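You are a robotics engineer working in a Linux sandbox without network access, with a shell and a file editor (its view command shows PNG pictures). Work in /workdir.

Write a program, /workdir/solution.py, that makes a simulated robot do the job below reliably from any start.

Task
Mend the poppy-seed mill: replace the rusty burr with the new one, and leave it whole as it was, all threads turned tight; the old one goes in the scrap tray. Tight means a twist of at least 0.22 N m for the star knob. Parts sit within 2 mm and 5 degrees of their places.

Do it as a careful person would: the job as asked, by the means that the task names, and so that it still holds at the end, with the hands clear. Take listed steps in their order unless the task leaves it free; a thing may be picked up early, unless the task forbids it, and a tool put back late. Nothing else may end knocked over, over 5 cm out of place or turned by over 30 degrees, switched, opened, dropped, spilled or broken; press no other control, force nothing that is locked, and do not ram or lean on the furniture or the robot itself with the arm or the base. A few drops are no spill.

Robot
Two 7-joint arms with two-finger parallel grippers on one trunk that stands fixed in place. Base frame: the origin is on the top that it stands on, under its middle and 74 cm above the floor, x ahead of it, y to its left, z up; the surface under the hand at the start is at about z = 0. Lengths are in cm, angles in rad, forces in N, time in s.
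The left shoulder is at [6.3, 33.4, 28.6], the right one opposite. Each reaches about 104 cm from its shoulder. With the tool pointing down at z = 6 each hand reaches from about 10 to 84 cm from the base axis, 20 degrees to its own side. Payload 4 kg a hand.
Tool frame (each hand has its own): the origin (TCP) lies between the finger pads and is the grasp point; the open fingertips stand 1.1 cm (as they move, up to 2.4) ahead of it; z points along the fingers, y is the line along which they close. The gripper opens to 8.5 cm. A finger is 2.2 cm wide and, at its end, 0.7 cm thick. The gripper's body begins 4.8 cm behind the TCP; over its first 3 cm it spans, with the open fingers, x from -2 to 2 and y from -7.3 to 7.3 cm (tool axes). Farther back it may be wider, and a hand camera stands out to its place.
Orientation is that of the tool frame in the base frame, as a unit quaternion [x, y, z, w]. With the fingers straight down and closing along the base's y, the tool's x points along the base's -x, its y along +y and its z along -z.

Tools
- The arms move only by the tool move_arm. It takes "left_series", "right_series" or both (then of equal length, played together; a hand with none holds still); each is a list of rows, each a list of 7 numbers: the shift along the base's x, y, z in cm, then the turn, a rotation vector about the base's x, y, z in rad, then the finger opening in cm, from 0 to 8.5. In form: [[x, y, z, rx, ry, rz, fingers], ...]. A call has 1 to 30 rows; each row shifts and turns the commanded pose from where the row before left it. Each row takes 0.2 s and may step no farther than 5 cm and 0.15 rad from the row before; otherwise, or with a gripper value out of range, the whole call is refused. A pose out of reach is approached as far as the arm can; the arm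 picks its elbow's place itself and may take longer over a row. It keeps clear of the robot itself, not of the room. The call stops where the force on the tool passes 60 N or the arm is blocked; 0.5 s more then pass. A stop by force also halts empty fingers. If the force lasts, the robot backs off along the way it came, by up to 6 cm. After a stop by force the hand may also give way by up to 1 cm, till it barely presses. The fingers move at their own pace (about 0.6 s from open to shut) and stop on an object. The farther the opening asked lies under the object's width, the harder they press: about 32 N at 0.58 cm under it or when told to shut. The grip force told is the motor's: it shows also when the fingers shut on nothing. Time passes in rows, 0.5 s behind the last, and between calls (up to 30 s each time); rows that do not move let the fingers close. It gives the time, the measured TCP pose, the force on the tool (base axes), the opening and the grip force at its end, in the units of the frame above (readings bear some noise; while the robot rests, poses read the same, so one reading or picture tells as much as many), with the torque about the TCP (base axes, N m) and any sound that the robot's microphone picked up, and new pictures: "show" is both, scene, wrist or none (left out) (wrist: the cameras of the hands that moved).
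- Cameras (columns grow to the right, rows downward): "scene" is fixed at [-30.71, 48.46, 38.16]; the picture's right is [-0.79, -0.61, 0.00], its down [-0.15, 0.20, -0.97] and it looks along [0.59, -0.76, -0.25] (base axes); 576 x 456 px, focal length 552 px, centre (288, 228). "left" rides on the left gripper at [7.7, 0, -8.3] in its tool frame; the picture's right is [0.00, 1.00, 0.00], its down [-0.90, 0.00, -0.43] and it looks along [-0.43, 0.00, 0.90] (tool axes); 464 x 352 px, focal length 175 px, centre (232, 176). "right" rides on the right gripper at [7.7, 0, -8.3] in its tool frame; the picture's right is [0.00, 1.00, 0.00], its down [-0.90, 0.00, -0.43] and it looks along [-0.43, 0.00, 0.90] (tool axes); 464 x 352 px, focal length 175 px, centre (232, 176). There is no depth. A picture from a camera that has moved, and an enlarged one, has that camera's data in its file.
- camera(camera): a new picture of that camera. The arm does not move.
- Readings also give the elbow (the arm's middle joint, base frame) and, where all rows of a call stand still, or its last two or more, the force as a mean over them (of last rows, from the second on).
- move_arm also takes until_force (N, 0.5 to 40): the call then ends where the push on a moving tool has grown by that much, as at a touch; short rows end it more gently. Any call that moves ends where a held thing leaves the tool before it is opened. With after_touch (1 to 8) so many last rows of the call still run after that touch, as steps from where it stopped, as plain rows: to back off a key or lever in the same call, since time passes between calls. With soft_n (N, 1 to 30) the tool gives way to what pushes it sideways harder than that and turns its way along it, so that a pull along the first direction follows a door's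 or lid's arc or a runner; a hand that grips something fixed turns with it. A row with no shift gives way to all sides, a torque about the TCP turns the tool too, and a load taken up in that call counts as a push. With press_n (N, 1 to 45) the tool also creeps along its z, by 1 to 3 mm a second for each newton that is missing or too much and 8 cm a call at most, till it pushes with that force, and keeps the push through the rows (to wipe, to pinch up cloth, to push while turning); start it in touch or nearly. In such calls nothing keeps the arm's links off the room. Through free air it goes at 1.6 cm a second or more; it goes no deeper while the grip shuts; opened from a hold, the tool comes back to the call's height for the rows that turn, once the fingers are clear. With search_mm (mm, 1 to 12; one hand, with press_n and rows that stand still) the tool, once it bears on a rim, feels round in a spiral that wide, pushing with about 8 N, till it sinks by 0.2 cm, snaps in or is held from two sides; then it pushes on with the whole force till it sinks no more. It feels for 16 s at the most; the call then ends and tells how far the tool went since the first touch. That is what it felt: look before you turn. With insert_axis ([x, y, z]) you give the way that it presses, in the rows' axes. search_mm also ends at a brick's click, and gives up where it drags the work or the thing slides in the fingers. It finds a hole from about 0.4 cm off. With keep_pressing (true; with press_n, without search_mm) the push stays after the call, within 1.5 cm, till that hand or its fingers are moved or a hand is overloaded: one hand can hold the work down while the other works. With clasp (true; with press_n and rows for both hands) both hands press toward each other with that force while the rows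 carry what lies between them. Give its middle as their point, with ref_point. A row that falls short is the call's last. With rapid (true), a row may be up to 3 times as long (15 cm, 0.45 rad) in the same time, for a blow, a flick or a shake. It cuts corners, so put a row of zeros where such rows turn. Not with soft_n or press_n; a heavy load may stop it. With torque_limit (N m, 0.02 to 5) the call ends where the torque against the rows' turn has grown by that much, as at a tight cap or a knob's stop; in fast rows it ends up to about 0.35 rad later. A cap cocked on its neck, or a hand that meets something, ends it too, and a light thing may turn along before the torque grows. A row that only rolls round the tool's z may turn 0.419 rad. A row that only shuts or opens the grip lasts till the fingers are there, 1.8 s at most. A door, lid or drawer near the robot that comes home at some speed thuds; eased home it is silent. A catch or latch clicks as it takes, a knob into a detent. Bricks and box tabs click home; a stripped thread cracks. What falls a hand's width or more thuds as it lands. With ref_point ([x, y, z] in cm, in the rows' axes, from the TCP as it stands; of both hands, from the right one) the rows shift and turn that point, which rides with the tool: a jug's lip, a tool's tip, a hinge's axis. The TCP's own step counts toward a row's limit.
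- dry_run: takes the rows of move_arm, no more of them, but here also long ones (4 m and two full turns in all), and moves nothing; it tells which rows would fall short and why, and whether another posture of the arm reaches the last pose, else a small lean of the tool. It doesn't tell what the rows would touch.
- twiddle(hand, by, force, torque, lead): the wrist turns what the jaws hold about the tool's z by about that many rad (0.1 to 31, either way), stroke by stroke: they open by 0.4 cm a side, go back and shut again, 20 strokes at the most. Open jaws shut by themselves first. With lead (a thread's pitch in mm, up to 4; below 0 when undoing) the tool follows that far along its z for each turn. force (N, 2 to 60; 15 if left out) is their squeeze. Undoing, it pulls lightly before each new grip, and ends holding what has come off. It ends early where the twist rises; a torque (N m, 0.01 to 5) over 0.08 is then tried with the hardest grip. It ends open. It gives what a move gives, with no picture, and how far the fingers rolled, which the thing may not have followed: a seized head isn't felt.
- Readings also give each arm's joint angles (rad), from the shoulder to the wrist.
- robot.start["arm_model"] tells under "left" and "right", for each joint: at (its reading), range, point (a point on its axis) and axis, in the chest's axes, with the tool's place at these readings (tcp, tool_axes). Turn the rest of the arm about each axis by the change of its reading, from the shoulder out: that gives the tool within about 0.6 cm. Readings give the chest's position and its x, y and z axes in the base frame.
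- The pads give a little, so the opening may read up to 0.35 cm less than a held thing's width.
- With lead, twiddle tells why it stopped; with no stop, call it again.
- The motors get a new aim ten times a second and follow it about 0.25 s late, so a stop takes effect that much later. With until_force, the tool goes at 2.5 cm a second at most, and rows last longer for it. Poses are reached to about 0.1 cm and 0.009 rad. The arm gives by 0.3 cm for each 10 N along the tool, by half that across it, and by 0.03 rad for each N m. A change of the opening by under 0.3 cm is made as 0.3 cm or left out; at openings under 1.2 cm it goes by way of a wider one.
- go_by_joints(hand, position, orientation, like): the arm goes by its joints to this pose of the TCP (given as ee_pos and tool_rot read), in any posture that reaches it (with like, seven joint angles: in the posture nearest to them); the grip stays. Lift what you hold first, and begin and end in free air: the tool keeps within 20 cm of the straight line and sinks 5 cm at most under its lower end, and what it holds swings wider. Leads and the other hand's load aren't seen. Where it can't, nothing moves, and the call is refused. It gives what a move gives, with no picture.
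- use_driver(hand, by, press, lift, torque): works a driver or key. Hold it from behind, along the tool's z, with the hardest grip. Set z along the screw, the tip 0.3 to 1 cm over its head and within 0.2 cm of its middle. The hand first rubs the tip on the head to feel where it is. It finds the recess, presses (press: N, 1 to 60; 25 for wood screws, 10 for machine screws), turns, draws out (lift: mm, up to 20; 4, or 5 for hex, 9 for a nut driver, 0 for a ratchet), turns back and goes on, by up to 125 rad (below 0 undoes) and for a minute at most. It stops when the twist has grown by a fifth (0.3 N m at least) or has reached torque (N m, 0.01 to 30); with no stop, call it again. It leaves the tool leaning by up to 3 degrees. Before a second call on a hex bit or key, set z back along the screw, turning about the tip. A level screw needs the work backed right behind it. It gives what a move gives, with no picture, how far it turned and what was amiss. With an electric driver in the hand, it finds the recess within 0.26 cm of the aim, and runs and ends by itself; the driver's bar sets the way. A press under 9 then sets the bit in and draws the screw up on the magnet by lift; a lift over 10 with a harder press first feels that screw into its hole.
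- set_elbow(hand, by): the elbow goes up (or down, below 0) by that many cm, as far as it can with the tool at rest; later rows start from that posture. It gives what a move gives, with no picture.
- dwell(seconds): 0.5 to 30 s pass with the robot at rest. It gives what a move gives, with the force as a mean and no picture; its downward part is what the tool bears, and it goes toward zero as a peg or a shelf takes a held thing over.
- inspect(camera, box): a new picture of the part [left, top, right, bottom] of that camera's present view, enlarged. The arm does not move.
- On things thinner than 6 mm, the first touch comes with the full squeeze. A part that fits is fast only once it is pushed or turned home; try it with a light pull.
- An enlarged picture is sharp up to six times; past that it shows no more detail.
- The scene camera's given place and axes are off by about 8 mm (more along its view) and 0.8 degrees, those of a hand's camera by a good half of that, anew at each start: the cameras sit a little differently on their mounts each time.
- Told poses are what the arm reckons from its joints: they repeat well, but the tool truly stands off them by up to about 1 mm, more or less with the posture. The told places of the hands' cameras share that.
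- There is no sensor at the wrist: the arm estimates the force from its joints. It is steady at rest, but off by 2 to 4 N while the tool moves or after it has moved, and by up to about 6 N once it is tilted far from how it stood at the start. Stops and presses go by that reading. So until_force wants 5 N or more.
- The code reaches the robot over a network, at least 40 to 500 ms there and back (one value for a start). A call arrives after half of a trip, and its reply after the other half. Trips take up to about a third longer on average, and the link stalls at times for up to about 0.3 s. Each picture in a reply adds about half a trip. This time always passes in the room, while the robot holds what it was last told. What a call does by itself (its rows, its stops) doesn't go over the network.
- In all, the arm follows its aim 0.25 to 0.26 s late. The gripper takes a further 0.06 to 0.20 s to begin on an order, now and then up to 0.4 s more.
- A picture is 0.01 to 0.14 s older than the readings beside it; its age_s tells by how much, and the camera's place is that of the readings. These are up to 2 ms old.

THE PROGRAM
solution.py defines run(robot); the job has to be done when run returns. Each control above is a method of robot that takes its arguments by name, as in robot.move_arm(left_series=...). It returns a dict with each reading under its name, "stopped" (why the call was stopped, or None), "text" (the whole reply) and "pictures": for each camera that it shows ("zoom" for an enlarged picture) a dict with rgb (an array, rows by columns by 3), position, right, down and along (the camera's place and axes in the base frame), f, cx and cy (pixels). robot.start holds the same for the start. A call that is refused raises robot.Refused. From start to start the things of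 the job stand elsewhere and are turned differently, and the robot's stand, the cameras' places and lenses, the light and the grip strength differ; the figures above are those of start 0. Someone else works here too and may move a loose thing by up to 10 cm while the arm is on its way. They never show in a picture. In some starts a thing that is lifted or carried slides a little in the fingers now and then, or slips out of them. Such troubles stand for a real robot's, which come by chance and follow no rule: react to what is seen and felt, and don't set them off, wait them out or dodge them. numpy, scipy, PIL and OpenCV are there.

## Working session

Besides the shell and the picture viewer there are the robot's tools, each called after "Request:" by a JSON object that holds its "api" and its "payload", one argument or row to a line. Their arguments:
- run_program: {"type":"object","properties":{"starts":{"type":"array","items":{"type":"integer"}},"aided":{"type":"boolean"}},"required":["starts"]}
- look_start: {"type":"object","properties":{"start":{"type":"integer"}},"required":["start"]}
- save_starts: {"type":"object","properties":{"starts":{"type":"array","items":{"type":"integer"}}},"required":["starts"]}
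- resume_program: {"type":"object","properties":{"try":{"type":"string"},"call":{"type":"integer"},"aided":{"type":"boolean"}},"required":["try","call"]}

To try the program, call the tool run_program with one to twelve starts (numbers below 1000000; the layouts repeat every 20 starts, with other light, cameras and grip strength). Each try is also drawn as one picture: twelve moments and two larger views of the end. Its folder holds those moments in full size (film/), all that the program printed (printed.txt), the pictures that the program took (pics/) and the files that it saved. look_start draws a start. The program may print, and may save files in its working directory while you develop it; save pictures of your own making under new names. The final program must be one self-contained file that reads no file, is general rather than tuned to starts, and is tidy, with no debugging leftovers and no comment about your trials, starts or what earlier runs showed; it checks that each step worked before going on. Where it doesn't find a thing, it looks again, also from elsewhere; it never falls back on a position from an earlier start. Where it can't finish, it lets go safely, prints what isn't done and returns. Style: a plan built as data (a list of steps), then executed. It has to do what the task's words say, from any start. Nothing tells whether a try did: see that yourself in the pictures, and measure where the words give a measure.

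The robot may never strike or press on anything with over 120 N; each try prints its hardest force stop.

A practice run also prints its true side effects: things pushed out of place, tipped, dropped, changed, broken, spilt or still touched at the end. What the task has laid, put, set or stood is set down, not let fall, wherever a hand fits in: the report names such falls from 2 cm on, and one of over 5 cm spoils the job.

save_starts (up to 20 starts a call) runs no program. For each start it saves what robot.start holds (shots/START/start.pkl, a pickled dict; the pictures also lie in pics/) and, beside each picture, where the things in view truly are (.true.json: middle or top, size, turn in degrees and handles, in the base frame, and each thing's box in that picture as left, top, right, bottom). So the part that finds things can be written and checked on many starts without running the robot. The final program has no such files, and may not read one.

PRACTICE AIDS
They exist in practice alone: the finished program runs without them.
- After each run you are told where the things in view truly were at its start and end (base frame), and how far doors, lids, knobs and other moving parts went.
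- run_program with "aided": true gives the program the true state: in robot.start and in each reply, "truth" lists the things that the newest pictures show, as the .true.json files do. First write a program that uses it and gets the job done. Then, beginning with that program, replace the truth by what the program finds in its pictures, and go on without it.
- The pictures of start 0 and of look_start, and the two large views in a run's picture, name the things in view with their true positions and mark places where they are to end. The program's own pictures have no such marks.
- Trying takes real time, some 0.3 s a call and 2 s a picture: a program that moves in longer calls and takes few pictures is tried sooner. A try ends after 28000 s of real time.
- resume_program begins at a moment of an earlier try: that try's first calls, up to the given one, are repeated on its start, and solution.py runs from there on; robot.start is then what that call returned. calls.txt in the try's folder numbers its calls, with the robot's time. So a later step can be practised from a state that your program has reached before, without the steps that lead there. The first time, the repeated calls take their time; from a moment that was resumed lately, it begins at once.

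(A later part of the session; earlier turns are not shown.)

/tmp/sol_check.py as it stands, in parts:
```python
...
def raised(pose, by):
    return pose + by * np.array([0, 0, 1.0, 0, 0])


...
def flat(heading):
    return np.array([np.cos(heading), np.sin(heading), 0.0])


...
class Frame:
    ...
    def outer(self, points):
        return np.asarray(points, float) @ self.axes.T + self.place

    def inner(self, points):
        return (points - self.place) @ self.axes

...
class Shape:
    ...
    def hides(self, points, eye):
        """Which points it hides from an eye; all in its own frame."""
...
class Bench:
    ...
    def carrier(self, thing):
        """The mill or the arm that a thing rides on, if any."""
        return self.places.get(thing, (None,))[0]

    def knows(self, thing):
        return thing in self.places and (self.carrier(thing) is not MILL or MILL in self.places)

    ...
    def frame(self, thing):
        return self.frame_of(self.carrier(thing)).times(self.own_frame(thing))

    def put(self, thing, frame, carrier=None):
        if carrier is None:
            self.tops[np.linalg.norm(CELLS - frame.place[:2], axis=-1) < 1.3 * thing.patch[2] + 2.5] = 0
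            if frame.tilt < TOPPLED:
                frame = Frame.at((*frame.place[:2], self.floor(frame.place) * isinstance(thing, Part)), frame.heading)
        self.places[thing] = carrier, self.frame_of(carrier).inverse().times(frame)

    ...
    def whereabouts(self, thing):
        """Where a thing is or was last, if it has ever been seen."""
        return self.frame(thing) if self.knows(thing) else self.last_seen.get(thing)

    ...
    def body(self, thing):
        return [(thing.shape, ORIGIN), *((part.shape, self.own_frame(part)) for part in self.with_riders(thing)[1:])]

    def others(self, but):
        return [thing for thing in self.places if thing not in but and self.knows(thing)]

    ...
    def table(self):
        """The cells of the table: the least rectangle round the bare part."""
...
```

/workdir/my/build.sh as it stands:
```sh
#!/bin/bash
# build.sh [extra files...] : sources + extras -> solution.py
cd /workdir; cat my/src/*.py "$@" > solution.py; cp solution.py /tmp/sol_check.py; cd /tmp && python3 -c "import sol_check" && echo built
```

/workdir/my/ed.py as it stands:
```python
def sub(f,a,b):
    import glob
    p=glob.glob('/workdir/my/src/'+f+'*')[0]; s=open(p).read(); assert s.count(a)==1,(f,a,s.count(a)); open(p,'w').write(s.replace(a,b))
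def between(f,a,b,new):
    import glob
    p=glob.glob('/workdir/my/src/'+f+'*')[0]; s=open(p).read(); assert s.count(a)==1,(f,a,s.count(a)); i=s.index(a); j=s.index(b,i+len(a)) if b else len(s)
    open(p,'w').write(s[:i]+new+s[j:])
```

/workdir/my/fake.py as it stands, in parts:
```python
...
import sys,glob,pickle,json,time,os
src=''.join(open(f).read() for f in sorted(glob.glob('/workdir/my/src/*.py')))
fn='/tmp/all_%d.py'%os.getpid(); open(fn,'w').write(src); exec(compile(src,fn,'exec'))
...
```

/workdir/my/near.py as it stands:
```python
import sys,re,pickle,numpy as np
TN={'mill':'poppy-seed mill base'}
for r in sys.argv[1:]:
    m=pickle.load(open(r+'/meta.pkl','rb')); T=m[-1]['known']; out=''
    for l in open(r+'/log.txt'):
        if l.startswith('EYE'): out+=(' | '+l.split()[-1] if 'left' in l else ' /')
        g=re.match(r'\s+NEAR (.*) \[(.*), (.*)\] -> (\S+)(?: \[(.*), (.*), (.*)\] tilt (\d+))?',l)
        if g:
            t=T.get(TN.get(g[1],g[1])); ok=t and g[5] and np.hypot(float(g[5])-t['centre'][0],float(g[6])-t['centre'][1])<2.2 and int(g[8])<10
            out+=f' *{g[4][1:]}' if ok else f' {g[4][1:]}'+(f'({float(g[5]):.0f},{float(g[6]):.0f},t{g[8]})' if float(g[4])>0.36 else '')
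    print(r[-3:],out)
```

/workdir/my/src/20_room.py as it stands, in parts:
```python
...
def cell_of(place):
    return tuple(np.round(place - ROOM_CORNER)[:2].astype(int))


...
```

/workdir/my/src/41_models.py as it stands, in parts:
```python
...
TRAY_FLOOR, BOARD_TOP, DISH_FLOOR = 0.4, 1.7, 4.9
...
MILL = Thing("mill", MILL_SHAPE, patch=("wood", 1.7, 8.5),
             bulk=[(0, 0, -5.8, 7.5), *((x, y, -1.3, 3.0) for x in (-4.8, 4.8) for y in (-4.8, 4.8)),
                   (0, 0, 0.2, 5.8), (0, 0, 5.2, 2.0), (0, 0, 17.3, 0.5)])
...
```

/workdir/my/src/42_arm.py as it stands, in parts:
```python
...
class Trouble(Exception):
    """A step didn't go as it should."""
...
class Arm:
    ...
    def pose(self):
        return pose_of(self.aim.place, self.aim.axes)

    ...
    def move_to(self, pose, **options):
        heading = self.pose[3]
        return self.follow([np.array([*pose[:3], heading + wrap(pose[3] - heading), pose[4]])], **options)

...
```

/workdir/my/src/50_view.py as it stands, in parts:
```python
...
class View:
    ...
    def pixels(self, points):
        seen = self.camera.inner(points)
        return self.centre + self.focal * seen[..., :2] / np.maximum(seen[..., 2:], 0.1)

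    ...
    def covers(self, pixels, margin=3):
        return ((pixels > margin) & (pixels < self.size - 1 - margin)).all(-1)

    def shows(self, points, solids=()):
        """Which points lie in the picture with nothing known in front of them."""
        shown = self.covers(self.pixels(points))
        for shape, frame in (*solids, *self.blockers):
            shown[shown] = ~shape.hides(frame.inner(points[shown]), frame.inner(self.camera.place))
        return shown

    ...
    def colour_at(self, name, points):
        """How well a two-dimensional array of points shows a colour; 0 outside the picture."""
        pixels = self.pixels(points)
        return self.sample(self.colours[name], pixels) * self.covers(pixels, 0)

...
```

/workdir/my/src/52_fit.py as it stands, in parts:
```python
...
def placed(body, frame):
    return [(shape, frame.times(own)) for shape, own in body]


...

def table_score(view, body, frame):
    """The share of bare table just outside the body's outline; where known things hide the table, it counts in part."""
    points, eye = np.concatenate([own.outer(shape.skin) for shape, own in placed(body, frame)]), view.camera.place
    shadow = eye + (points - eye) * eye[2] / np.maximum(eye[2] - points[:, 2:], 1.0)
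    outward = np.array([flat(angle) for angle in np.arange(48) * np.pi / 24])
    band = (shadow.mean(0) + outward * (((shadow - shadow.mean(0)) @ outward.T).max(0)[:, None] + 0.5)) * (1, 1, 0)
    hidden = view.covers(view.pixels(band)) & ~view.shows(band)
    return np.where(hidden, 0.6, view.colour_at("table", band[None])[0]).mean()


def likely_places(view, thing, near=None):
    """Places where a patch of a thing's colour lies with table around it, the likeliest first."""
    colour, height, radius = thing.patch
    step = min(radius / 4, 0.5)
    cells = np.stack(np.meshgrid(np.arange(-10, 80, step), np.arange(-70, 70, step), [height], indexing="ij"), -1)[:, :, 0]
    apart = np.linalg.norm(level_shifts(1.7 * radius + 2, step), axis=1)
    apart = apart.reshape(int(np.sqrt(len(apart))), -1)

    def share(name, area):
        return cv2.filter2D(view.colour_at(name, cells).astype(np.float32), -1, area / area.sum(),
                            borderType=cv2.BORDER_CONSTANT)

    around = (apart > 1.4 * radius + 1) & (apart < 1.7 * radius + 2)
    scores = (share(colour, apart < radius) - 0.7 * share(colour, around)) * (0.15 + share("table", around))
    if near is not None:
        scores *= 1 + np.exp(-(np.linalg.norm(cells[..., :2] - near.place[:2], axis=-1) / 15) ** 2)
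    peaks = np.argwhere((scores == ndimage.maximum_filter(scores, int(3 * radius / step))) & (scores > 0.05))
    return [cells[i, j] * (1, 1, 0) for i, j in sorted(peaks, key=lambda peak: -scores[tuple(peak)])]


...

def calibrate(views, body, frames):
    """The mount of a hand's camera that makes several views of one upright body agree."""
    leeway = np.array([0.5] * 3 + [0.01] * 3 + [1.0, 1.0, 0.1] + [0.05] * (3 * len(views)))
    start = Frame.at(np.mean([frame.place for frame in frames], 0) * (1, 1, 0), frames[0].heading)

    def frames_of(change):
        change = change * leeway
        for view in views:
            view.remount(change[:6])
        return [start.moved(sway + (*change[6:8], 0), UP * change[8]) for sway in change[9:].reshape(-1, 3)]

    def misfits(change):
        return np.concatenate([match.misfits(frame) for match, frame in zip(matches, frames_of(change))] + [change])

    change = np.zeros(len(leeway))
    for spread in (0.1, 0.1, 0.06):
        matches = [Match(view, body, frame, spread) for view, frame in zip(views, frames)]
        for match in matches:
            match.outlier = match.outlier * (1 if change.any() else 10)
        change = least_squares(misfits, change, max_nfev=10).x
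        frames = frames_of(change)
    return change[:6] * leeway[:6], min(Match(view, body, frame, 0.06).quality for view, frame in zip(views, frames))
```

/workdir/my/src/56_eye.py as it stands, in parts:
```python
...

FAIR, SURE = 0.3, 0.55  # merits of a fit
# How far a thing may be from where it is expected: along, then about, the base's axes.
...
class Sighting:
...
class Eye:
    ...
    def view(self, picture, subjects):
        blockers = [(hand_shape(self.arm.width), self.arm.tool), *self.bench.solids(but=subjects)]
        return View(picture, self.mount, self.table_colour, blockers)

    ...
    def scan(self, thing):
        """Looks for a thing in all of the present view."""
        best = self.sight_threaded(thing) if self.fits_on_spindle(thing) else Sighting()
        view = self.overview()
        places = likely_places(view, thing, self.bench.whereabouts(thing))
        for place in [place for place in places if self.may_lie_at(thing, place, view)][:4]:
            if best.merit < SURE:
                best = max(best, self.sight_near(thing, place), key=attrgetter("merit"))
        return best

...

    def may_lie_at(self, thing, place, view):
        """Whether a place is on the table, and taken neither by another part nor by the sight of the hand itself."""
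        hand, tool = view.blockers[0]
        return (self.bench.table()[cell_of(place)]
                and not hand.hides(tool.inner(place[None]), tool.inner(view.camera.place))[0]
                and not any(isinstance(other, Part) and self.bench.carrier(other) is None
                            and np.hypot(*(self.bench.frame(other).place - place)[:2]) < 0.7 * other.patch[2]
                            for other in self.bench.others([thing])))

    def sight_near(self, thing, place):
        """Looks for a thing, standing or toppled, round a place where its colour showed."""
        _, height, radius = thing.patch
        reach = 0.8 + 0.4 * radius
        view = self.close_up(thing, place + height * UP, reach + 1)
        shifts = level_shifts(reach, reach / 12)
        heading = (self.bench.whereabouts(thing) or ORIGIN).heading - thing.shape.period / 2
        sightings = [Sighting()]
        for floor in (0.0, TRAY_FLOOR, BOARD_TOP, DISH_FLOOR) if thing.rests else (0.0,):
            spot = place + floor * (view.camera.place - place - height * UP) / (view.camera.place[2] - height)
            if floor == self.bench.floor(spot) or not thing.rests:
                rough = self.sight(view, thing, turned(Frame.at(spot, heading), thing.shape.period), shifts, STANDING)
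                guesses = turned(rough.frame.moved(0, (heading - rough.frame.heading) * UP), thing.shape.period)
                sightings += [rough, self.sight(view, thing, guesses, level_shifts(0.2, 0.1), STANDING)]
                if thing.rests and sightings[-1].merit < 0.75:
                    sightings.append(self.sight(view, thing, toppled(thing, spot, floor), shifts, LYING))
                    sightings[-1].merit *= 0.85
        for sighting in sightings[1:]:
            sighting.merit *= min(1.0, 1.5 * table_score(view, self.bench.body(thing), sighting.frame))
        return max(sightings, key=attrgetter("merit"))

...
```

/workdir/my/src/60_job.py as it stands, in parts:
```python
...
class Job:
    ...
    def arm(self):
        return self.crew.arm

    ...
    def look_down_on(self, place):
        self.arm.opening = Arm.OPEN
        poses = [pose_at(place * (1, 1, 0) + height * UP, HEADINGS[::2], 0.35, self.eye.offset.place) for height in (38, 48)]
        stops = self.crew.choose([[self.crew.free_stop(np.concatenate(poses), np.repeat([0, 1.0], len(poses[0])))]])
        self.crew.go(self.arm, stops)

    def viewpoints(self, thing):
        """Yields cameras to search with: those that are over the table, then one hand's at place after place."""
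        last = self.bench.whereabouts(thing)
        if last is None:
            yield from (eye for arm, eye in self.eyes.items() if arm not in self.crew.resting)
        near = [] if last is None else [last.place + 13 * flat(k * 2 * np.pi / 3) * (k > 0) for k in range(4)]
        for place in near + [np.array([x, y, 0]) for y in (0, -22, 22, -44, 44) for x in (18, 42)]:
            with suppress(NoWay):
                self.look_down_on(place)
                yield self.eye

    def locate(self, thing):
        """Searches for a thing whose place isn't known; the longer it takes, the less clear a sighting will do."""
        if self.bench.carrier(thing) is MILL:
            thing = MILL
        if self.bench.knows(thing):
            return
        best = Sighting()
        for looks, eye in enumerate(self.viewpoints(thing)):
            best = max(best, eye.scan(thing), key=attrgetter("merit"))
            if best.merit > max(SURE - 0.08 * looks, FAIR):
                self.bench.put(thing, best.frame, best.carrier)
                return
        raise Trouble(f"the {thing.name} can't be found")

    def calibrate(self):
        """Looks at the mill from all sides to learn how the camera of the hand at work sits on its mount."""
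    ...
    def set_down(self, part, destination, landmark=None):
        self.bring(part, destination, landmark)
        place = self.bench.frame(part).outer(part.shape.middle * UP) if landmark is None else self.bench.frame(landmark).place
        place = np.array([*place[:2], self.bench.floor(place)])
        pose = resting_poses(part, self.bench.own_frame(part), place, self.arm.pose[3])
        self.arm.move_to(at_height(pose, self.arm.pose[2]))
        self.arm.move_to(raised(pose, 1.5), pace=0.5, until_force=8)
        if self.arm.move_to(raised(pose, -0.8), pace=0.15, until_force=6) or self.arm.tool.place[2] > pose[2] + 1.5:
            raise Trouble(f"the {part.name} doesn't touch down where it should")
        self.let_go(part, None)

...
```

View /tmp/b.png

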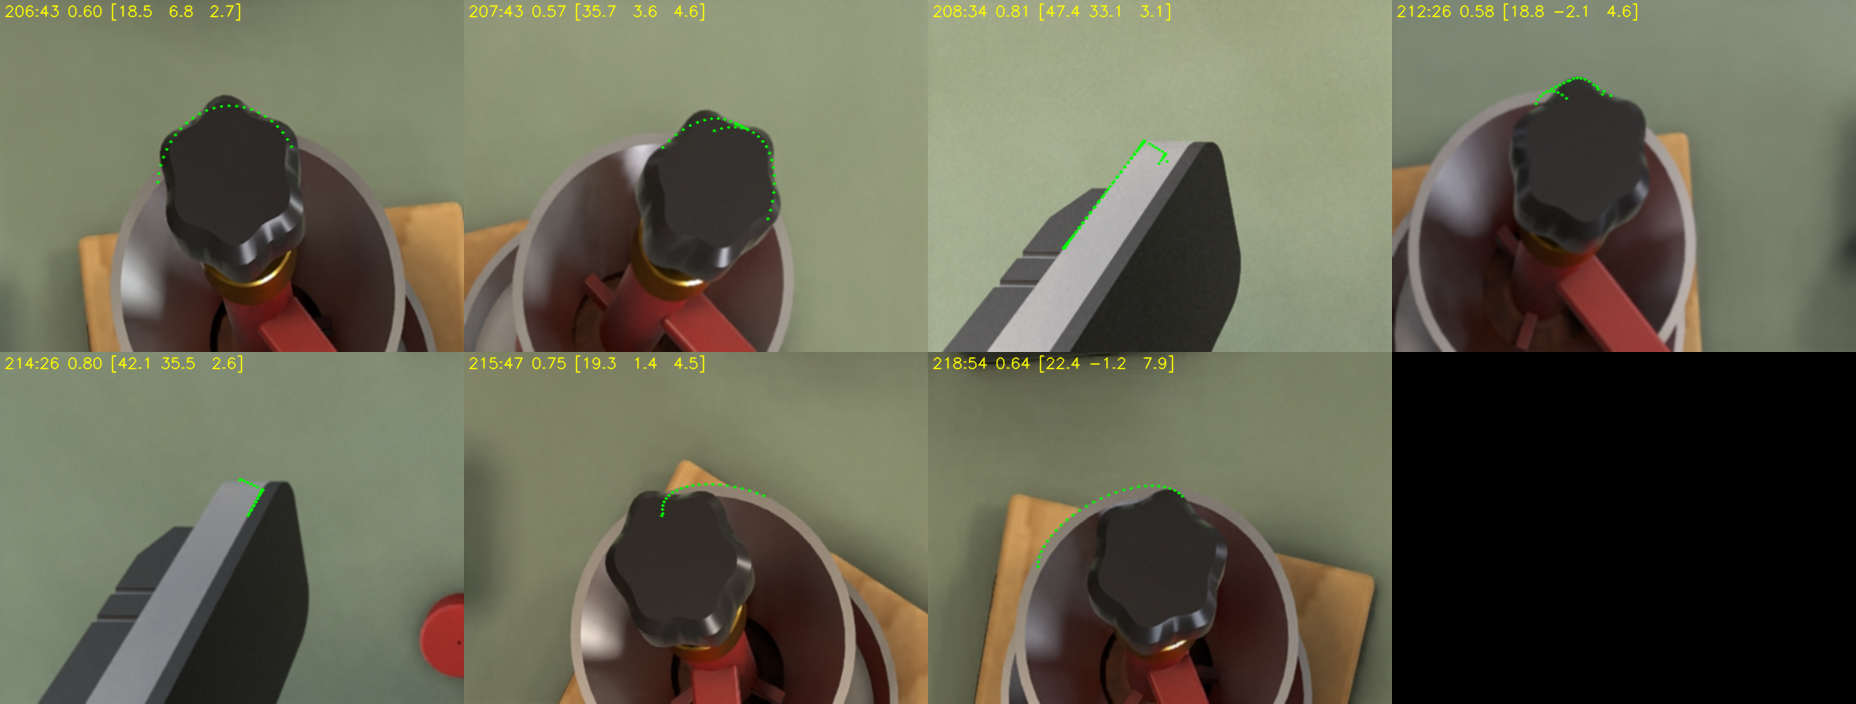

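```bash
cd /workdir; python3 - <<'E'
import sys; sys.path.insert(0,'/workdir/my'); from ed import *
between('52','def table_score','def likely_places','''def standing_out(view, body, frame):
    """How plainly a body lies in sight (0 to 1): unhidden, and with bare table or known things round its outline."""
    points, eye = np.concatenate([own.outer(shape.skin) for shape, own in placed(body, frame)]), view.camera.place
    shadow = eye + (points - eye) * eye[2] / np.maximum(eye[2] - points[:, 2:], 1.0)
    outward = np.array([flat(angle) for angle in np.arange(48) * np.pi / 24])
    band = (shadow.mean(0) + outward * (((shadow - shadow.mean(0)) @ outward.T).max(0)[:, None] + 0.5)) * (1, 1, 0)
    hidden = view.covers(view.pixels(band)) & ~view.shows(band)
    bare = np.where(hidden, 0.6, view.colour_at("table", band[None])[0]).mean()
    return min(1.0, 1.5 * bare) * min(1.0, 1.5 * view.shows(points[::4]).mean())


''')
sub('56','sighting.merit *= min(1.0, 1.5 * table_score(view, self.bench.body(thing), sighting.frame))','sighting.merit *= standing_out(view, self.bench.body(thing), sighting.frame)')
sub('56','FAIR, SURE = 0.3, 0.55  #','FAIR, SURE, PLAIN = 0.3, 0.55, 0.75  #')
sub('56','if thing.rests and sightings[-1].merit < 0.75:','if may_have_fallen and sightings[-1].merit < PLAIN:')
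sub('56','''        for floor in (0.0, TRAY_FLOOR, BOARD_TOP, DISH_FLOOR) if thing.rests else (0.0,):''','''        may_have_fallen = thing.rests and self.bench.whereabouts(thing)
        for floor in (0.0, TRAY_FLOOR, BOARD_TOP, DISH_FLOOR) if may_have_fallen else (0.0,):''')
sub('56','if floor == self.bench.floor(spot) or not thing.rests:','if floor == self.bench.floor(spot) or not may_have_fallen:')
sub('56','''            if best.merit < SURE:
                best = max(best, self.sight_near''','''            if best.merit < PLAIN:
                best = max(best, self.sight_near''')
between('56','    def may_lie_at','    def sight_near','''    def may_lie_at(self, thing, place, view):
        """Whether a place is on the table, in plain sight, and taken neither by the robot nor by another part."""
        hand, tool = view.blockers[0]
        taken = [(self.arm.shoulder * (x, y, 0), 4 + thing.patch[2]) for x, y in ((0, 0), (1, 1), (1, -1))]
        taken += [(self.bench.frame(part).place, 0.7 * part.patch[2]) for part in self.bench.others([thing])
                  if isinstance(part, Part) and self.bench.carrier(part) is None]
        return (self.bench.table()[cell_of(place)]
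                and not hand.hides(tool.inner(place[None]), tool.inner(view.camera.place))[0]
                and all(np.hypot(*(middle - place)[:2]) > radius for middle, radius in taken))

''')
between('60','    def viewpoints','    def calibrate','''    def viewpoints(self, thing):
        """Yields cameras to search with: all that are over the table, then one hand's at place after place."""
        last = self.bench.whereabouts(thing)
        if last is None:
            yield [eye for arm, eye in self.eyes.items() if arm not in self.crew.resting]
        near = [] if last is None else [last.place + 13 * flat(k * 2 * np.pi / 3) * (k > 0) for k in range(4)]
        for place in near + [np.array([x, y, 0]) for y in (0, -22, 22, -44, 44) for x in (18, 42)]:
            with suppress(NoWay):
                self.look_down_on(place)
                yield [self.eye]

    def locate(self, thing):
        """Searches for a thing whose place isn't known; the longer it takes, the less clear a sighting will do."""
        if self.bench.carrier(thing) is MILL:
            thing = MILL
        if self.bench.knows(thing):
            return
        best = Sighting()
        for looks, eyes in enumerate(self.viewpoints(thing)):
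            best = max(best, *(eye.scan(thing) for eye in eyes), key=attrgetter("merit"))
            if best.merit > max(SURE - 0.04 * looks, FAIR):
                self.bench.put(thing, best.frame, best.carrier)
                return
        raise Trouble(f"the {thing.name} can't be found")

''')
sub('60','''        if self.arm.move_to(raised(pose, -0.8), pace=0.15, until_force=6) or self.arm.tool.place[2] > pose[2] + 1.5:
''','''        if self.arm.move_to(raised(pose, -0.8), pace=0.15, until_force=6) or self.arm.tool.place[2] > pose[2] + 1.2:
            self.bench.tops[cell_of(place)] = 3
''')
E
my/build.sh my/dev2.py; export OMP_NUM_THREADS=1; (python3 my/fake.py 0:1 1:1 2:1 3:1 4:1 5:1 6:1 7:1 8:1 9:1 > /tmp/f1 2>&1 &  python3 my/fake.py 10:1 11:1 12:1 13:1 14:1 15:1 16:1 17:1 18:1 19:1 > /tmp/f2 2>&1; wait); cat /tmp/f1 /tmp/f2 | sed "s/.*('drop'/drop/; s/('star k'[^)]*)//g; s/('brass '[^)]*)//g; s/('hopper', [0-9][^)]*)//g" | cut -c1-260
```

```text
built
drop, 'rusty burr', [43.0, -8.0, -0.0], 133)] ['lay the rusty burr in the scrap tray: it slipped out of the fingers', 'lay the rusty burr in the scrap tray: neither hand finds a way', 'lay the rusty burr in the scrap tray: neither hand finds a way', 'lay the r
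drop, 'hopper', [59.0, 10.0, 0.0], 82), ] ['put the hopper back: it slipped out of the fingers', 'The mill is mended.']
drop, 'hopper', [57.0, 17.0, 0.0], 82), ] ['put the hopper back: it slipped out of the fingers', 'The mill is mended.']
drop, 'rusty burr', [24.0, 5.0, 0.0], 0)] ["lay the rusty burr in the scrap tray: the fingers didn't shut on the rusty burr", 'lay the rusty burr in the scrap tray: the rusty burr has moved', 'The mill is mended.']
drop, 'new burr', [35.0, -18.0, -0.0], 90)] ['seat the new burr: it slipped out of the fingers', 'The mill is mended.']
drop, 'hopper', [45.0, -3.0, 0.0], 82), , ('cal', 'l', 4)] ['put the hopper back: it slipped out of the fingers', 'The mill is mended.']
drop, 'new burr', [27.0, -14.0, 0.0], 133)] ['seat the new burr: it slipped out of the fingers', 'The mill is mended.']
drop, 'hopper', [50.0, 10.0, -0.0], 82), ] ['put the hopper back: it slipped out of the fingers', 'The mill is mended.']
drop, 'brass collar', [43.0, 4.0, -0.0], 90)] ['set the brass collar aside: it slipped out of the fingers', 'set the brass collar aside: neither hand finds a way', 'set the brass collar aside: neither hand finds a way', 'set the brass collar aside: neither han
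drop, 'rusty burr', [32.0, 20.0, -0.0], 133)] ['lay the rusty burr in the scrap tray: it slipped out of the fingers', 'The mill is mended.']
drop, 'rusty burr', [31.0, 3.0, -0.0], 133)] ['lay the rusty burr in the scrap tray: it slipped out of the fingers', 'lay the rusty burr in the scrap tray: neither hand finds a way', 'lay the rusty burr in the scrap tray: neither hand finds a way', 'lay the ru
drop, 'hopper', [39.0, 5.0, -0.0], 82), ] ['put the hopper back: it slipped out of the fingers', 'The mill is mended.']
drop, 'rusty burr', [26.0, -9.0, 0.0], 133), ('cal', 'l', 4)] ['lay the rusty burr in the scrap tray: it slipped out of the fingers', 'The mill is mended.']
drop, 'star knob', [37.0, 1.0, 0.0], 90), , , ] ['unscrew the star knob and set it aside: it slipped out of the fingers', 'The mill is mended.']
drop, 'rusty burr', [43.0, 26.0, -0.0], 133)] ['lay the rusty burr in the scrap tray: it slipped out of the fingers', 'The mill is mended.']
drop, 'brass collar', [44.0, -15.0, 0.0], 90), , ] ['set the brass collar aside: it slipped out of the fingers', "set the brass collar aside: the brass collar doesn't stand on the table", 'The mill is mended.']
drop, 'hopper', [17.0, -10.0, 0.0], 82), , ('cal', 'r', 4)] ["set the hopper aside: the fingers didn't shut on the hopper", 'set the hopper aside: the hopper has moved', 'The mill is mended.']
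drop, 'hopper', [37.0, -1.0, 0.0], 82), ] ['set the hopper aside: it slipped out of the fingers', "set the hopper aside: the hopper doesn't stand on the table", 'The mill is mended.']
drop, 'rusty burr', [34.0, 18.0, 0.0], 133), ('cal', 'r', 4)] ['lay the rusty burr in the scrap tray: it slipped out of the fingers', 'The mill is mended.']
drop, 'rusty burr', [36.0, 27.0, 0.0], 133)] ['lay the rusty burr in the scrap tray: it slipped out of the fingers', 'The mill is mended.']
```

```bash
cd /workdir
grep -c . solution.py
```

```text
1485
```

Request:
{"api": "run_program", "payload": {
  "starts": [302,303,304,308,309,310,311,312,313,317,318,319],
  "aided": true
}}

```text
start 302: the program ran to its end; ended at 820 s after 256 calls; force stops 0; side effects: none; picture: runs/018_start302/film.png
truly, at the start (base frame, cm): poppy-seed mill base middle [16.4, -9.9, 8.9], turned -75.0 degrees; new burr middle [36.6, -8.4, 1.4], turned 106.0 degrees; hopper with crank middle [18.4, -11.6, 13.0], turned -40.0 degrees; brass collar middle [16.4, -9.9, 16.4], turned -75.0 degrees; star knob middle [16.4, -9.9, 18.2], turned -75.0 degrees; rusty burr middle [16.4, -9.9, 8.6], turned -75.0 degrees; scrap top [29.6, 14.0, 0.4], turned -115.0 degrees; leaflet middle [55.4, -21.2, 13.3], turned -90.0 degrees
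truly, at the end (base frame, cm): poppy-seed mill base middle [16.4, -9.9, 8.9], turned -75.0 degrees; new burr middle [16.4, -9.9, 8.6], turned 46.0 degrees; hopper with crank middle [18.4, -11.5, 13.0], turned -40.0 degrees; brass collar middle [16.3, -9.9, 16.4], turned -31.0 degrees; star knob middle [16.4, -9.9, 18.3], turned -140.0 degrees; rusty burr middle [29.6, 13.9, 1.8], turned -60.0 degrees; scrap top [29.6, 14.0, 0.4], turned -115.0 degrees; blue bung middle [37.5, 38.0, 1.3], turned -90.0 degrees; yeast trial stand middle [30.5, 59.0, 4.9], turned -90.0 degrees; yellow airlock cap middle [30.5, 31.0, 0.7], turned -90.0 degrees; red airlock cap middle [37.5, 31.0, 0.7], turned -90.0 degrees
820s The mill is mended.

start 303: the program ran to its end; ended at 795 s after 251 calls; force stops 0; side effects: none; picture: runs/018_start303/film.png
truly, at the start (base frame, cm): poppy-seed mill base middle [37.0, 3.4, 8.9], turned -77.0 degrees; new burr middle [20.8, -23.7, 1.4], turned -132.0 degrees; hopper with crank middle [38.9, 1.7, 13.0], turned -42.0 degrees; brass collar middle [37.0, 3.4, 16.4], turned -77.0 degrees; star knob middle [37.0, 3.4, 18.2], turned -77.0 degrees; rusty burr middle [37.0, 3.4, 8.6], turned -77.0 degrees; scrap top [14.8, 2.5, 0.4], turned -5.0 degrees; leaflet middle [63.2, -22.2, 13.3], turned -94.0 degrees
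truly, at the end (base frame, cm): poppy-seed mill base middle [37.0, 3.4, 8.9], turned -77.0 degrees; new burr middle [37.0, 3.4, 8.6], turned -137.0 degrees; hopper with crank middle [38.9, 1.7, 13.0], turned -42.0 degrees; brass collar middle [36.9, 3.5, 16.4], turned -79.0 degrees; star knob middle [37.0, 3.4, 18.2], turned -176.0 degrees; rusty burr middle [14.8, 2.4, 1.8], turned -122.0 degrees; scrap top [14.7, 2.3, 0.4], turned -5.0 degrees; red bung middle [30.5, 43.0, 1.3], turned -90.0 degrees; blue bung middle [37.5, 43.0, 1.3], turned -90.0 degrees; yellow bung middle [23.5, 43.0, 1.3], turned -90.0 degrees; yellow airlock cap middle [30.5, 36.0, 0.7], turned -90.0 degrees; red airlock cap middle [37.5, 36.0, 0.7], turned -90.0 degrees
795s The mill is mended.

start 304: the program ran to its end; ended at 806 s after 255 calls; force stops 0; side effects: none; picture: runs/018_start304/film.png
truly, at the start (base frame, cm): poppy-seed mill base middle [31.8, -5.7, 8.9], turned -93.0 degrees; new burr middle [28.9, -20.2, 1.4], turned -7.0 degrees; hopper with crank middle [33.2, -7.9, 13.0], turned -58.0 degrees; brass collar middle [31.8, -5.7, 16.4], turned -93.0 degrees; star knob middle [31.8, -5.7, 18.2], turned -93.0 degrees; rusty burr middle [31.8, -5.7, 8.6], turned -93.0 degrees; scrap top [25.8, 13.8, 0.4], turned -71.0 degrees; leaflet middle [60.3, -33.1, 13.3], turned -103.0 degrees; scrap tray middle [25.8, 13.8, 1.1], turned -71.0 degrees; red airlock cap middle [37.5, 31.0, 0.7], turned -90.0 degrees
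truly, at the end (base frame, cm): poppy-seed mill base middle [31.8, -5.7, 8.9], turned -92.0 degrees; new burr middle [31.7, -5.7, 8.6], turned 28.0 degrees; hopper with crank middle [33.1, -7.9, 13.0], turned -57.0 degrees; brass collar middle [31.7, -5.6, 16.4], turned -90.0 degrees; star knob middle [31.8, -5.7, 18.2], turned 158.0 degrees; rusty burr middle [25.8, 13.9, 1.8], turned -18.0 degrees; scrap top [25.8, 13.8, 0.4], turned -71.0 degrees; red bung middle [30.5, 38.0, 1.3], turned -90.0 degrees; blue bung middle [37.5, 38.0, 1.3], turned -90.0 degrees; yellow bung middle [23.5, 38.0, 1.3], turned -90.0 degrees; yeast trial stand middle [30.5, 59.0, 4.9], turned -90.0 degrees; yellow airlock cap middle [30.5, 31.0, 0.7], turned -90.0 degrees; red airlock cap middle [37.5, 31.0, 0.7], turned -90.0 degrees; blue airlock cap middle [23.5, 31.0, 0.7], turned -90.0 degrees; leaflet middle [60.3, -33.1, 13.3], turned -103.0 degrees
806s The mill is mended.

start 308: the program ran to its end; ended at 847 s after 259 calls; force stops 0; side effects: none; picture: runs/018_start308/film.png
truly, at the start (base frame, cm): poppy-seed mill base middle [32.9, -3.7, 8.9], turned -85.0 degrees; new burr middle [17.5, -10.8, 1.4], turned -84.0 degrees; hopper with crank middle [34.6, -5.7, 13.0], turned -50.0 degrees; brass collar middle [32.9, -3.7, 16.4], turned -85.0 degrees; star knob middle [32.9, -3.7, 18.2], turned -85.0 degrees; rusty burr middle [32.9, -3.7, 8.6], turned -85.0 degrees; scrap top [11.3, 11.3, 0.4], turned -96.0 degrees; leaflet middle [55.7, -10.7, 13.3], turned -93.0 degrees
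truly, at the end (base frame, cm): poppy-seed mill base middle [32.9, -3.7, 8.9], turned -85.0 degrees; new burr middle [32.9, -3.8, 8.6], turned 96.0 degrees; hopper with crank middle [34.6, -5.6, 13.0], turned -49.0 degrees; brass collar middle [32.9, -3.7, 16.4], turned -72.0 degrees; star knob middle [32.9, -3.7, 18.2], turned -113.0 degrees; rusty burr middle [11.4, 11.3, 1.8], turned -142.0 degrees; scrap top [11.3, 11.3, 0.4], turned -96.0 degrees; red airlock cap middle [32.5, 46.0, 0.7], turned -90.0 degrees; blue bung middle [32.5, 53.0, 1.3], turned -90.0 degrees; yellow airlock cap middle [25.5, 46.0, 0.7], turned -90.0 degrees; red bung middle [25.5, 53.0, 1.3], turned -90.0 degrees; blue airlock cap middle [18.5, 46.0, 0.7], turned -90.0 degrees; yellow bung middle [18.5, 53.0, 1.3], turned -90.0 degrees
443s seat the new burr: the new burr has moved
847s The mill is mended.

start 309: the program ran to its end; ended at 779 s after 250 calls; force stops 0; side effects: none; picture: runs/018_start309/film.png
truly, at the start (base frame, cm): poppy-seed mill base middle [20.2, -9.3, 8.9], turned -72.0 degrees; new burr middle [36.0, -22.5, 1.4], turned -21.0 degrees; hopper with crank middle [22.3, -10.8, 13.0], turned -37.0 degrees; brass collar middle [20.2, -9.3, 16.4], turned -72.0 degrees; star knob middle [20.2, -9.3, 18.2], turned -72.0 degrees; rusty burr middle [20.2, -9.3, 8.6], turned -72.0 degrees; scrap top [21.8, 12.2, 0.4], turned -69.0 degrees; leaflet middle [55.6, -21.8, 13.3], turned -83.0 degrees
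truly, at the end (base frame, cm): poppy-seed mill base middle [20.2, -9.3, 8.9], turned -72.0 degrees; new burr middle [20.3, -9.3, 8.6], turned -132.0 degrees; hopper with crank middle [22.2, -10.8, 13.0], turned -38.0 degrees; brass collar middle [20.2, -9.2, 16.4], turned -73.0 degrees; star knob middle [20.2, -9.3, 18.2], turned -30.0 degrees; rusty burr middle [21.8, 12.2, 1.8], turned -87.0 degrees; scrap top [21.8, 12.2, 0.4], turned -69.0 degrees; red bung middle [30.5, 38.0, 1.3], turned -90.0 degrees; blue bung middle [37.5, 38.0, 1.3], turned -90.0 degrees; yellow bung middle [23.5, 38.0, 1.3], turned -90.0 degrees; yeast trial stand middle [30.5, 59.0, 4.9], turned -90.0 degrees; yellow airlock cap middle [30.5, 31.0, 0.7], turned -90.0 degrees; red airlock cap middle [37.5, 31.0, 0.7], turned -90.0 degrees; blue airlock cap middle [23.5, 31.0, 0.7], turned -90.0 degrees
779s The mill is mended.

start 310: the program ran to its end; ended at 713 s after 229 calls; force stops 0; side effects: none; picture: runs/018_start310/film.png
truly, at the start (base frame, cm): poppy-seed mill base middle [20.9, -5.5, 8.9], turned -57.0 degrees; new burr middle [29.2, -28.3, 1.4], turned -173.0 degrees; hopper with crank middle [23.3, -6.5, 13.0], turned -22.0 degrees; brass collar middle [20.9, -5.5, 16.4], turned -57.0 degrees; star knob middle [20.9, -5.5, 18.2], turned -57.0 degrees; rusty burr middle [20.9, -5.5, 8.6], turned -57.0 degrees; scrap top [23.9, 13.4, 0.4], turned -90.0 degrees; leaflet middle [46.7, -16.4, 13.3], turned -90.0 degrees; scrap tray middle [23.9, 13.4, 1.1], turned -90.0 degrees; red airlock cap middle [37.5, 36.0, 0.7], turned -90.0 degrees; yellow airlock cap middle [30.5, 36.0, 0.7], turned -90.0 degrees
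truly, at the end (base frame, cm): poppy-seed mill base middle [20.9, -5.5, 8.9], turned -57.0 degrees; new burr middle [20.9, -5.5, 8.6], turned 61.0 degrees; hopper with crank middle [23.3, -6.5, 13.0], turned -22.0 degrees; brass collar middle [47.7, 10.1, 0.6], turned -69.0 degrees; star knob middle [40.2, 16.8, 1.3], turned 35.0 degrees; rusty burr middle [24.0, 13.3, 1.8], turned -67.0 degrees; red bung middle [30.5, 43.0, 1.3], turned -90.0 degrees; blue bung middle [37.5, 43.0, 1.3], turned -90.0 degrees; yellow bung middle [23.5, 43.0, 1.3], turned -90.0 degrees; yellow airlock cap middle [30.5, 36.0, 0.7], turned -90.0 degrees; red airlock cap middle [37.5, 36.0, 0.7], turned -90.0 degrees; blue airlock cap middle [23.5, 36.0, 0.7], turned -90.0 degrees; yeast trial stand middle [30.5, 64.0, 4.9], turned -90.0 degrees; leaflet middle [46.7, -16.4, 13.3], turned -90.0 degrees
493s seat the new burr: the left hand finds no way
695s put the brass collar back: the brass collar has moved
700s put the brass collar back: neither hand finds a way
700s put the brass collar back: neither hand finds a way
700s put the brass collar back: neither hand finds a way
700s put the brass collar back: neither hand finds a way
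700s put the brass collar back: neither hand finds a way
712s Not done: put the brass collar back; start the star knob on its thread; turn the star knob tight; check that the rusty burr lies in the tray

start 311: the program ran to its end; ended at 844 s after 271 calls; force stops 0; side effects: none; picture: runs/018_start311/film.png
truly, at the start (base frame, cm): poppy-seed mill base middle [17.0, 5.6, 8.9], turned -107.0 degrees; new burr middle [34.1, 9.9, 1.4], turned 158.0 degrees; hopper with crank middle [17.8, 3.2, 13.0], turned -72.0 degrees; brass collar middle [17.0, 5.6, 16.4], turned -107.0 degrees; star knob middle [17.0, 5.6, 18.2], turned -107.0 degrees; rusty burr middle [17.0, 5.6, 8.6], turned -107.0 degrees; scrap top [27.4, 28.3, 0.4], turned -90.0 degrees; blue bung middle [37.5, 53.0, 1.3], turned -90.0 degrees; red airlock cap middle [37.5, 46.0, 0.7], turned -90.0 degrees; red bung middle [30.5, 53.0, 1.3], turned -90.0 degrees; yellow airlock cap middle [30.5, 46.0, 0.7], turned -90.0 degrees; leaflet middle [56.6, -20.4, 13.3], turned -101.0 degrees; yellow bung middle [23.5, 53.0, 1.3], turned -90.0 degrees; blue airlock cap middle [23.5, 46.0, 0.7], turned -90.0 degrees; scrap tray middle [27.4, 28.3, 1.1], turned -90.0 degrees; yeast trial stand middle [30.5, 74.0, 4.9], turned -90.0 degrees
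truly, at the end (base frame, cm): poppy-seed mill base middle [17.0, 5.6, 8.9], turned -107.0 degrees; new burr middle [16.9, 5.7, 8.6], turned -164.0 degrees; hopper with crank middle [17.7, 3.2, 13.0], turned -73.0 degrees; brass collar middle [16.9, 5.7, 16.4], turned -109.0 degrees; star knob middle [17.0, 5.6, 18.2], turned -24.0 degrees; rusty burr middle [27.4, 28.3, 1.8], turned -107.0 degrees; scrap top [27.4, 28.3, 0.4], turned -90.0 degrees; yellow airlock cap middle [30.5, 46.0, 0.7], turned -90.0 degrees; red bung middle [30.5, 53.0, 1.3], turned -90.0 degrees; red airlock cap middle [37.5, 46.0, 0.7], turned -90.0 degrees; blue bung middle [37.5, 53.0, 1.3], turned -90.0 degrees; blue airlock cap middle [23.5, 46.0, 0.7], turned -90.0 degrees; yellow bung middle [23.5, 53.0, 1.3], turned -90.0 degrees; scrap tray middle [27.4, 28.3, 1.1], turned -90.0 degrees
491s put the hopper back: the hopper has moved
508s put the hopper back: it slipped out of the fingers
844s The mill is mended.

start 312: the program ran to its end; ended at 826 s after 248 calls; force stops 0; side effects: none; picture: runs/018_start312/film.png
truly, at the start (base frame, cm): poppy-seed mill base middle [20.2, 3.8, 8.9], turned 97.0 degrees; new burr middle [0.3, -14.2, 1.4], turned 123.0 degrees; hopper with crank middle [18.4, 5.7, 13.0], turned 132.0 degrees; brass collar middle [20.2, 3.8, 16.4], turned 97.0 degrees; star knob middle [20.2, 3.8, 18.2], turned 97.0 degrees; rusty burr middle [20.2, 3.8, 8.6], turned 97.0 degrees; scrap top [13.5, -22.9, 0.4], turned 123.0 degrees; blue airlock cap middle [40.7, -31.5, 0.7], turned 135.0 degrees; yellow bung middle [45.6, -36.4, 1.3], turned 135.0 degrees; yellow airlock cap middle [35.7, -36.4, 0.7], turned 135.0 degrees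; red bung middle [40.7, -41.3, 1.3], turned 135.0 degrees; red airlock cap middle [30.8, -41.4, 0.7], turned 135.0 degrees; blue bung middle [35.7, -46.3, 1.3], turned 135.0 degrees; scrap tray middle [13.5, -22.9, 1.1], turned 123.0 degrees
truly, at the end (base frame, cm): poppy-seed mill base middle [20.2, 3.7, 8.9], turned 97.0 degrees; new burr middle [20.2, 3.8, 8.6], turned 40.0 degrees; hopper with crank middle [18.4, 5.7, 13.0], turned 132.0 degrees; brass collar middle [20.2, 3.7, 16.4], turned 65.0 degrees; star knob middle [20.2, 3.7, 18.3], turned 101.0 degrees; rusty burr middle [13.4, -22.8, 1.8], turned 141.0 degrees; scrap top [13.5, -22.9, 0.4], turned 123.0 degrees; blue bung middle [35.7, -46.3, 1.3], turned 135.0 degrees; red airlock cap middle [30.8, -41.4, 0.7], turned 135.0 degrees; red bung middle [40.7, -41.3, 1.3], turned 135.0 degrees; yellow airlock cap middle [35.7, -36.4, 0.7], turned 135.0 degrees; yellow bung middle [45.6, -36.4, 1.3], turned 135.0 degrees; blue airlock cap middle [40.7, -31.5, 0.7], turned 135.0 degrees
826s The mill is mended.

start 313: the program ran to its end; ended at 845 s after 267 calls; force stops 0; side effects: none; picture: runs/018_start313/film.png
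truly, at the start (base frame, cm): poppy-seed mill base middle [13.9, -12.3, 8.9], turned -103.0 degrees; new burr middle [30.0, -12.1, 1.4], turned 90.0 degrees; hopper with crank middle [14.9, -14.7, 13.0], turned -68.0 degrees; brass collar middle [13.9, -12.3, 16.4], turned -103.0 degrees; star knob middle [13.9, -12.3, 18.2], turned -103.0 degrees; rusty burr middle [13.9, -12.3, 8.6], turned -103.0 degrees; scrap top [25.5, 7.4, 0.4], turned -66.0 degrees; leaflet middle [51.9, -28.7, 13.3], turned -84.0 degrees; scrap tray middle [25.5, 7.4, 1.1], turned -66.0 degrees
truly, at the end (base frame, cm): poppy-seed mill base middle [13.9, -12.3, 8.9], turned -103.0 degrees; new burr middle [14.0, -12.3, 8.6], turned 16.0 degrees; hopper with crank middle [14.9, -14.7, 13.0], turned -68.0 degrees; brass collar middle [13.9, -12.2, 16.4], turned -107.0 degrees; star knob middle [13.9, -12.3, 18.2], turned 132.0 degrees; rusty burr middle [25.5, 7.4, 1.8], turned -103.0 degrees; scrap top [25.5, 7.4, 0.4], turned -66.0 degrees; leaflet middle [51.9, -28.7, 13.3], turned -84.0 degrees; yellow airlock cap middle [25.5, 26.0, 0.7], turned -90.0 degrees
558s put the brass collar back: the brass collar has moved
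845s The mill is mended.

start 317: the program ran to its end; ended at 878 s after 298 calls; force stops 0; side effects: none; picture: runs/018_start317/film.png
truly, at the start (base frame, cm): poppy-seed mill base middle [26.9, -13.5, 8.9], turned -107.0 degrees; new burr middle [31.8, -31.4, 1.4], turned -63.0 degrees; hopper with crank middle [27.7, -16.0, 13.0], turned -72.0 degrees; brass collar middle [26.9, -13.5, 16.4], turned -107.0 degrees; star knob middle [26.9, -13.5, 18.2], turned -107.0 degrees; rusty burr middle [26.9, -13.5, 8.6], turned -107.0 degrees; scrap top [24.4, 9.5, 0.4], turned -59.0 degrees; leaflet middle [51.7, -25.8, 13.3], turned -80.0 degrees
truly, at the end (base frame, cm): poppy-seed mill base middle [26.9, -13.5, 8.9], turned -107.0 degrees; new burr middle [26.9, -13.5, 8.6], turned -102.0 degrees; hopper with crank middle [27.7, -15.9, 13.0], turned -72.0 degrees; brass collar middle [26.9, -13.4, 16.4], turned -110.0 degrees; star knob middle [26.9, -13.5, 18.2], turned -47.0 degrees; rusty burr middle [24.5, 9.5, 1.8], turned -136.0 degrees; scrap top [24.4, 9.5, 0.4], turned -59.0 degrees; leaflet middle [51.7, -25.8, 13.3], turned -80.0 degrees; red airlock cap middle [32.5, 26.0, 0.7], turned -90.0 degrees; yellow airlock cap middle [25.5, 26.0, 0.7], turned -90.0 degrees
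471s seat the new burr: the new burr doesn't go down to its seat
878s The mill is mended.

start 318: the program ran to its end; ended at 858 s after 273 calls; force stops 0; side effects: none; picture: runs/018_start318/film.png
truly, at the start (base frame, cm): poppy-seed mill base middle [23.6, -6.0, 8.9], turned -102.0 degrees; hopper with crank middle [24.7, -8.4, 13.0], turned -67.0 degrees; brass collar middle [23.6, -6.0, 16.4], turned -102.0 degrees; star knob middle [23.6, -6.0, 18.2], turned -102.0 degrees; rusty burr middle [23.6, -6.0, 8.6], turned -102.0 degrees; scrap top [20.0, 14.0, 0.4], turned -86.0 degrees; leaflet middle [47.0, -22.4, 13.3], turned -89.0 degrees
truly, at the end (base frame, cm): poppy-seed mill base middle [23.6, -6.0, 8.9], turned -102.0 degrees; new burr middle [23.7, -6.0, 8.6], turned 136.0 degrees; hopper with crank middle [24.7, -8.3, 13.0], turned -66.0 degrees; brass collar middle [23.6, -5.9, 16.4], turned -102.0 degrees; star knob middle [23.6, -6.0, 18.2], turned -88.0 degrees; rusty burr middle [20.1, 14.0, 1.8], turned -86.0 degrees; scrap top [20.1, 14.0, 0.4], turned -86.0 degrees; red bung middle [25.5, 43.0, 1.3], turned -90.0 degrees; red airlock cap middle [32.5, 36.0, 0.7], turned -90.0 degrees; yellow airlock cap middle [25.5, 36.0, 0.7], turned -90.0 degrees; yellow bung middle [18.5, 43.0, 1.3], turned -90.0 degrees; leaflet middle [47.0, -22.4, 13.3], turned -89.0 degrees; blue airlock cap middle [18.5, 36.0, 0.7], turned -90.0 degrees
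858s The mill is mended.

start 319: the program ran to its end; ended at 827 s after 250 calls; force stops 0; side effects: none; picture: runs/018_start319/film.png
truly, at the start (base frame, cm): poppy-seed mill base middle [22.4, -2.6, 8.9], turned -105.0 degrees; new burr middle [32.8, -20.3, 1.4], turned -18.0 degrees; hopper with crank middle [23.3, -5.0, 13.0], turned -70.0 degrees; brass collar middle [22.4, -2.6, 16.4], turned -105.0 degrees; star knob middle [22.4, -2.6, 18.2], turned -105.0 degrees; rusty burr middle [22.4, -2.6, 8.6], turned -105.0 degrees; scrap top [30.9, 14.8, 0.4], turned -98.0 degrees; scrap tray middle [30.9, 14.8, 1.1], turned -98.0 degrees; red airlock cap middle [37.5, 36.0, 0.7], turned -90.0 degrees; leaflet middle [56.8, -17.5, 13.3], turned -84.0 degrees; yellow airlock cap middle [30.5, 36.0, 0.7], turned -90.0 degrees; blue bung middle [37.5, 43.0, 1.3], turned -90.0 degrees; blue airlock cap middle [23.5, 36.0, 0.7], turned -90.0 degrees
truly, at the end (base frame, cm): poppy-seed mill base middle [22.4, -2.6, 8.9], turned -105.0 degrees; new burr middle [22.4, -2.6, 8.6], turned 14.0 degrees; hopper with crank middle [23.2, -5.0, 13.0], turned -70.0 degrees; brass collar middle [22.4, -2.5, 16.4], turned -137.0 degrees; star knob middle [22.4, -2.6, 18.2], turned 66.0 degrees; rusty burr middle [30.7, 14.9, 1.8], turned -75.0 degrees; scrap top [30.9, 14.8, 0.4], turned -98.0 degrees; red bung middle [30.5, 43.0, 1.3], turned -90.0 degrees; blue bung middle [37.5, 43.0, 1.3], turned -90.0 degrees; yellow bung middle [23.5, 43.0, 1.3], turned -90.0 degrees; yellow airlock cap middle [30.5, 36.0, 0.7], turned -90.0 degrees; red airlock cap middle [37.5, 36.0, 0.7], turned -90.0 degrees; blue airlock cap middle [23.5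, 36.0, 0.7], turned -90.0 degrees; yeast trial stand middle [30.5, 64.0, 4.9], turned -90.0 degrees
827s The mill is mended.
```

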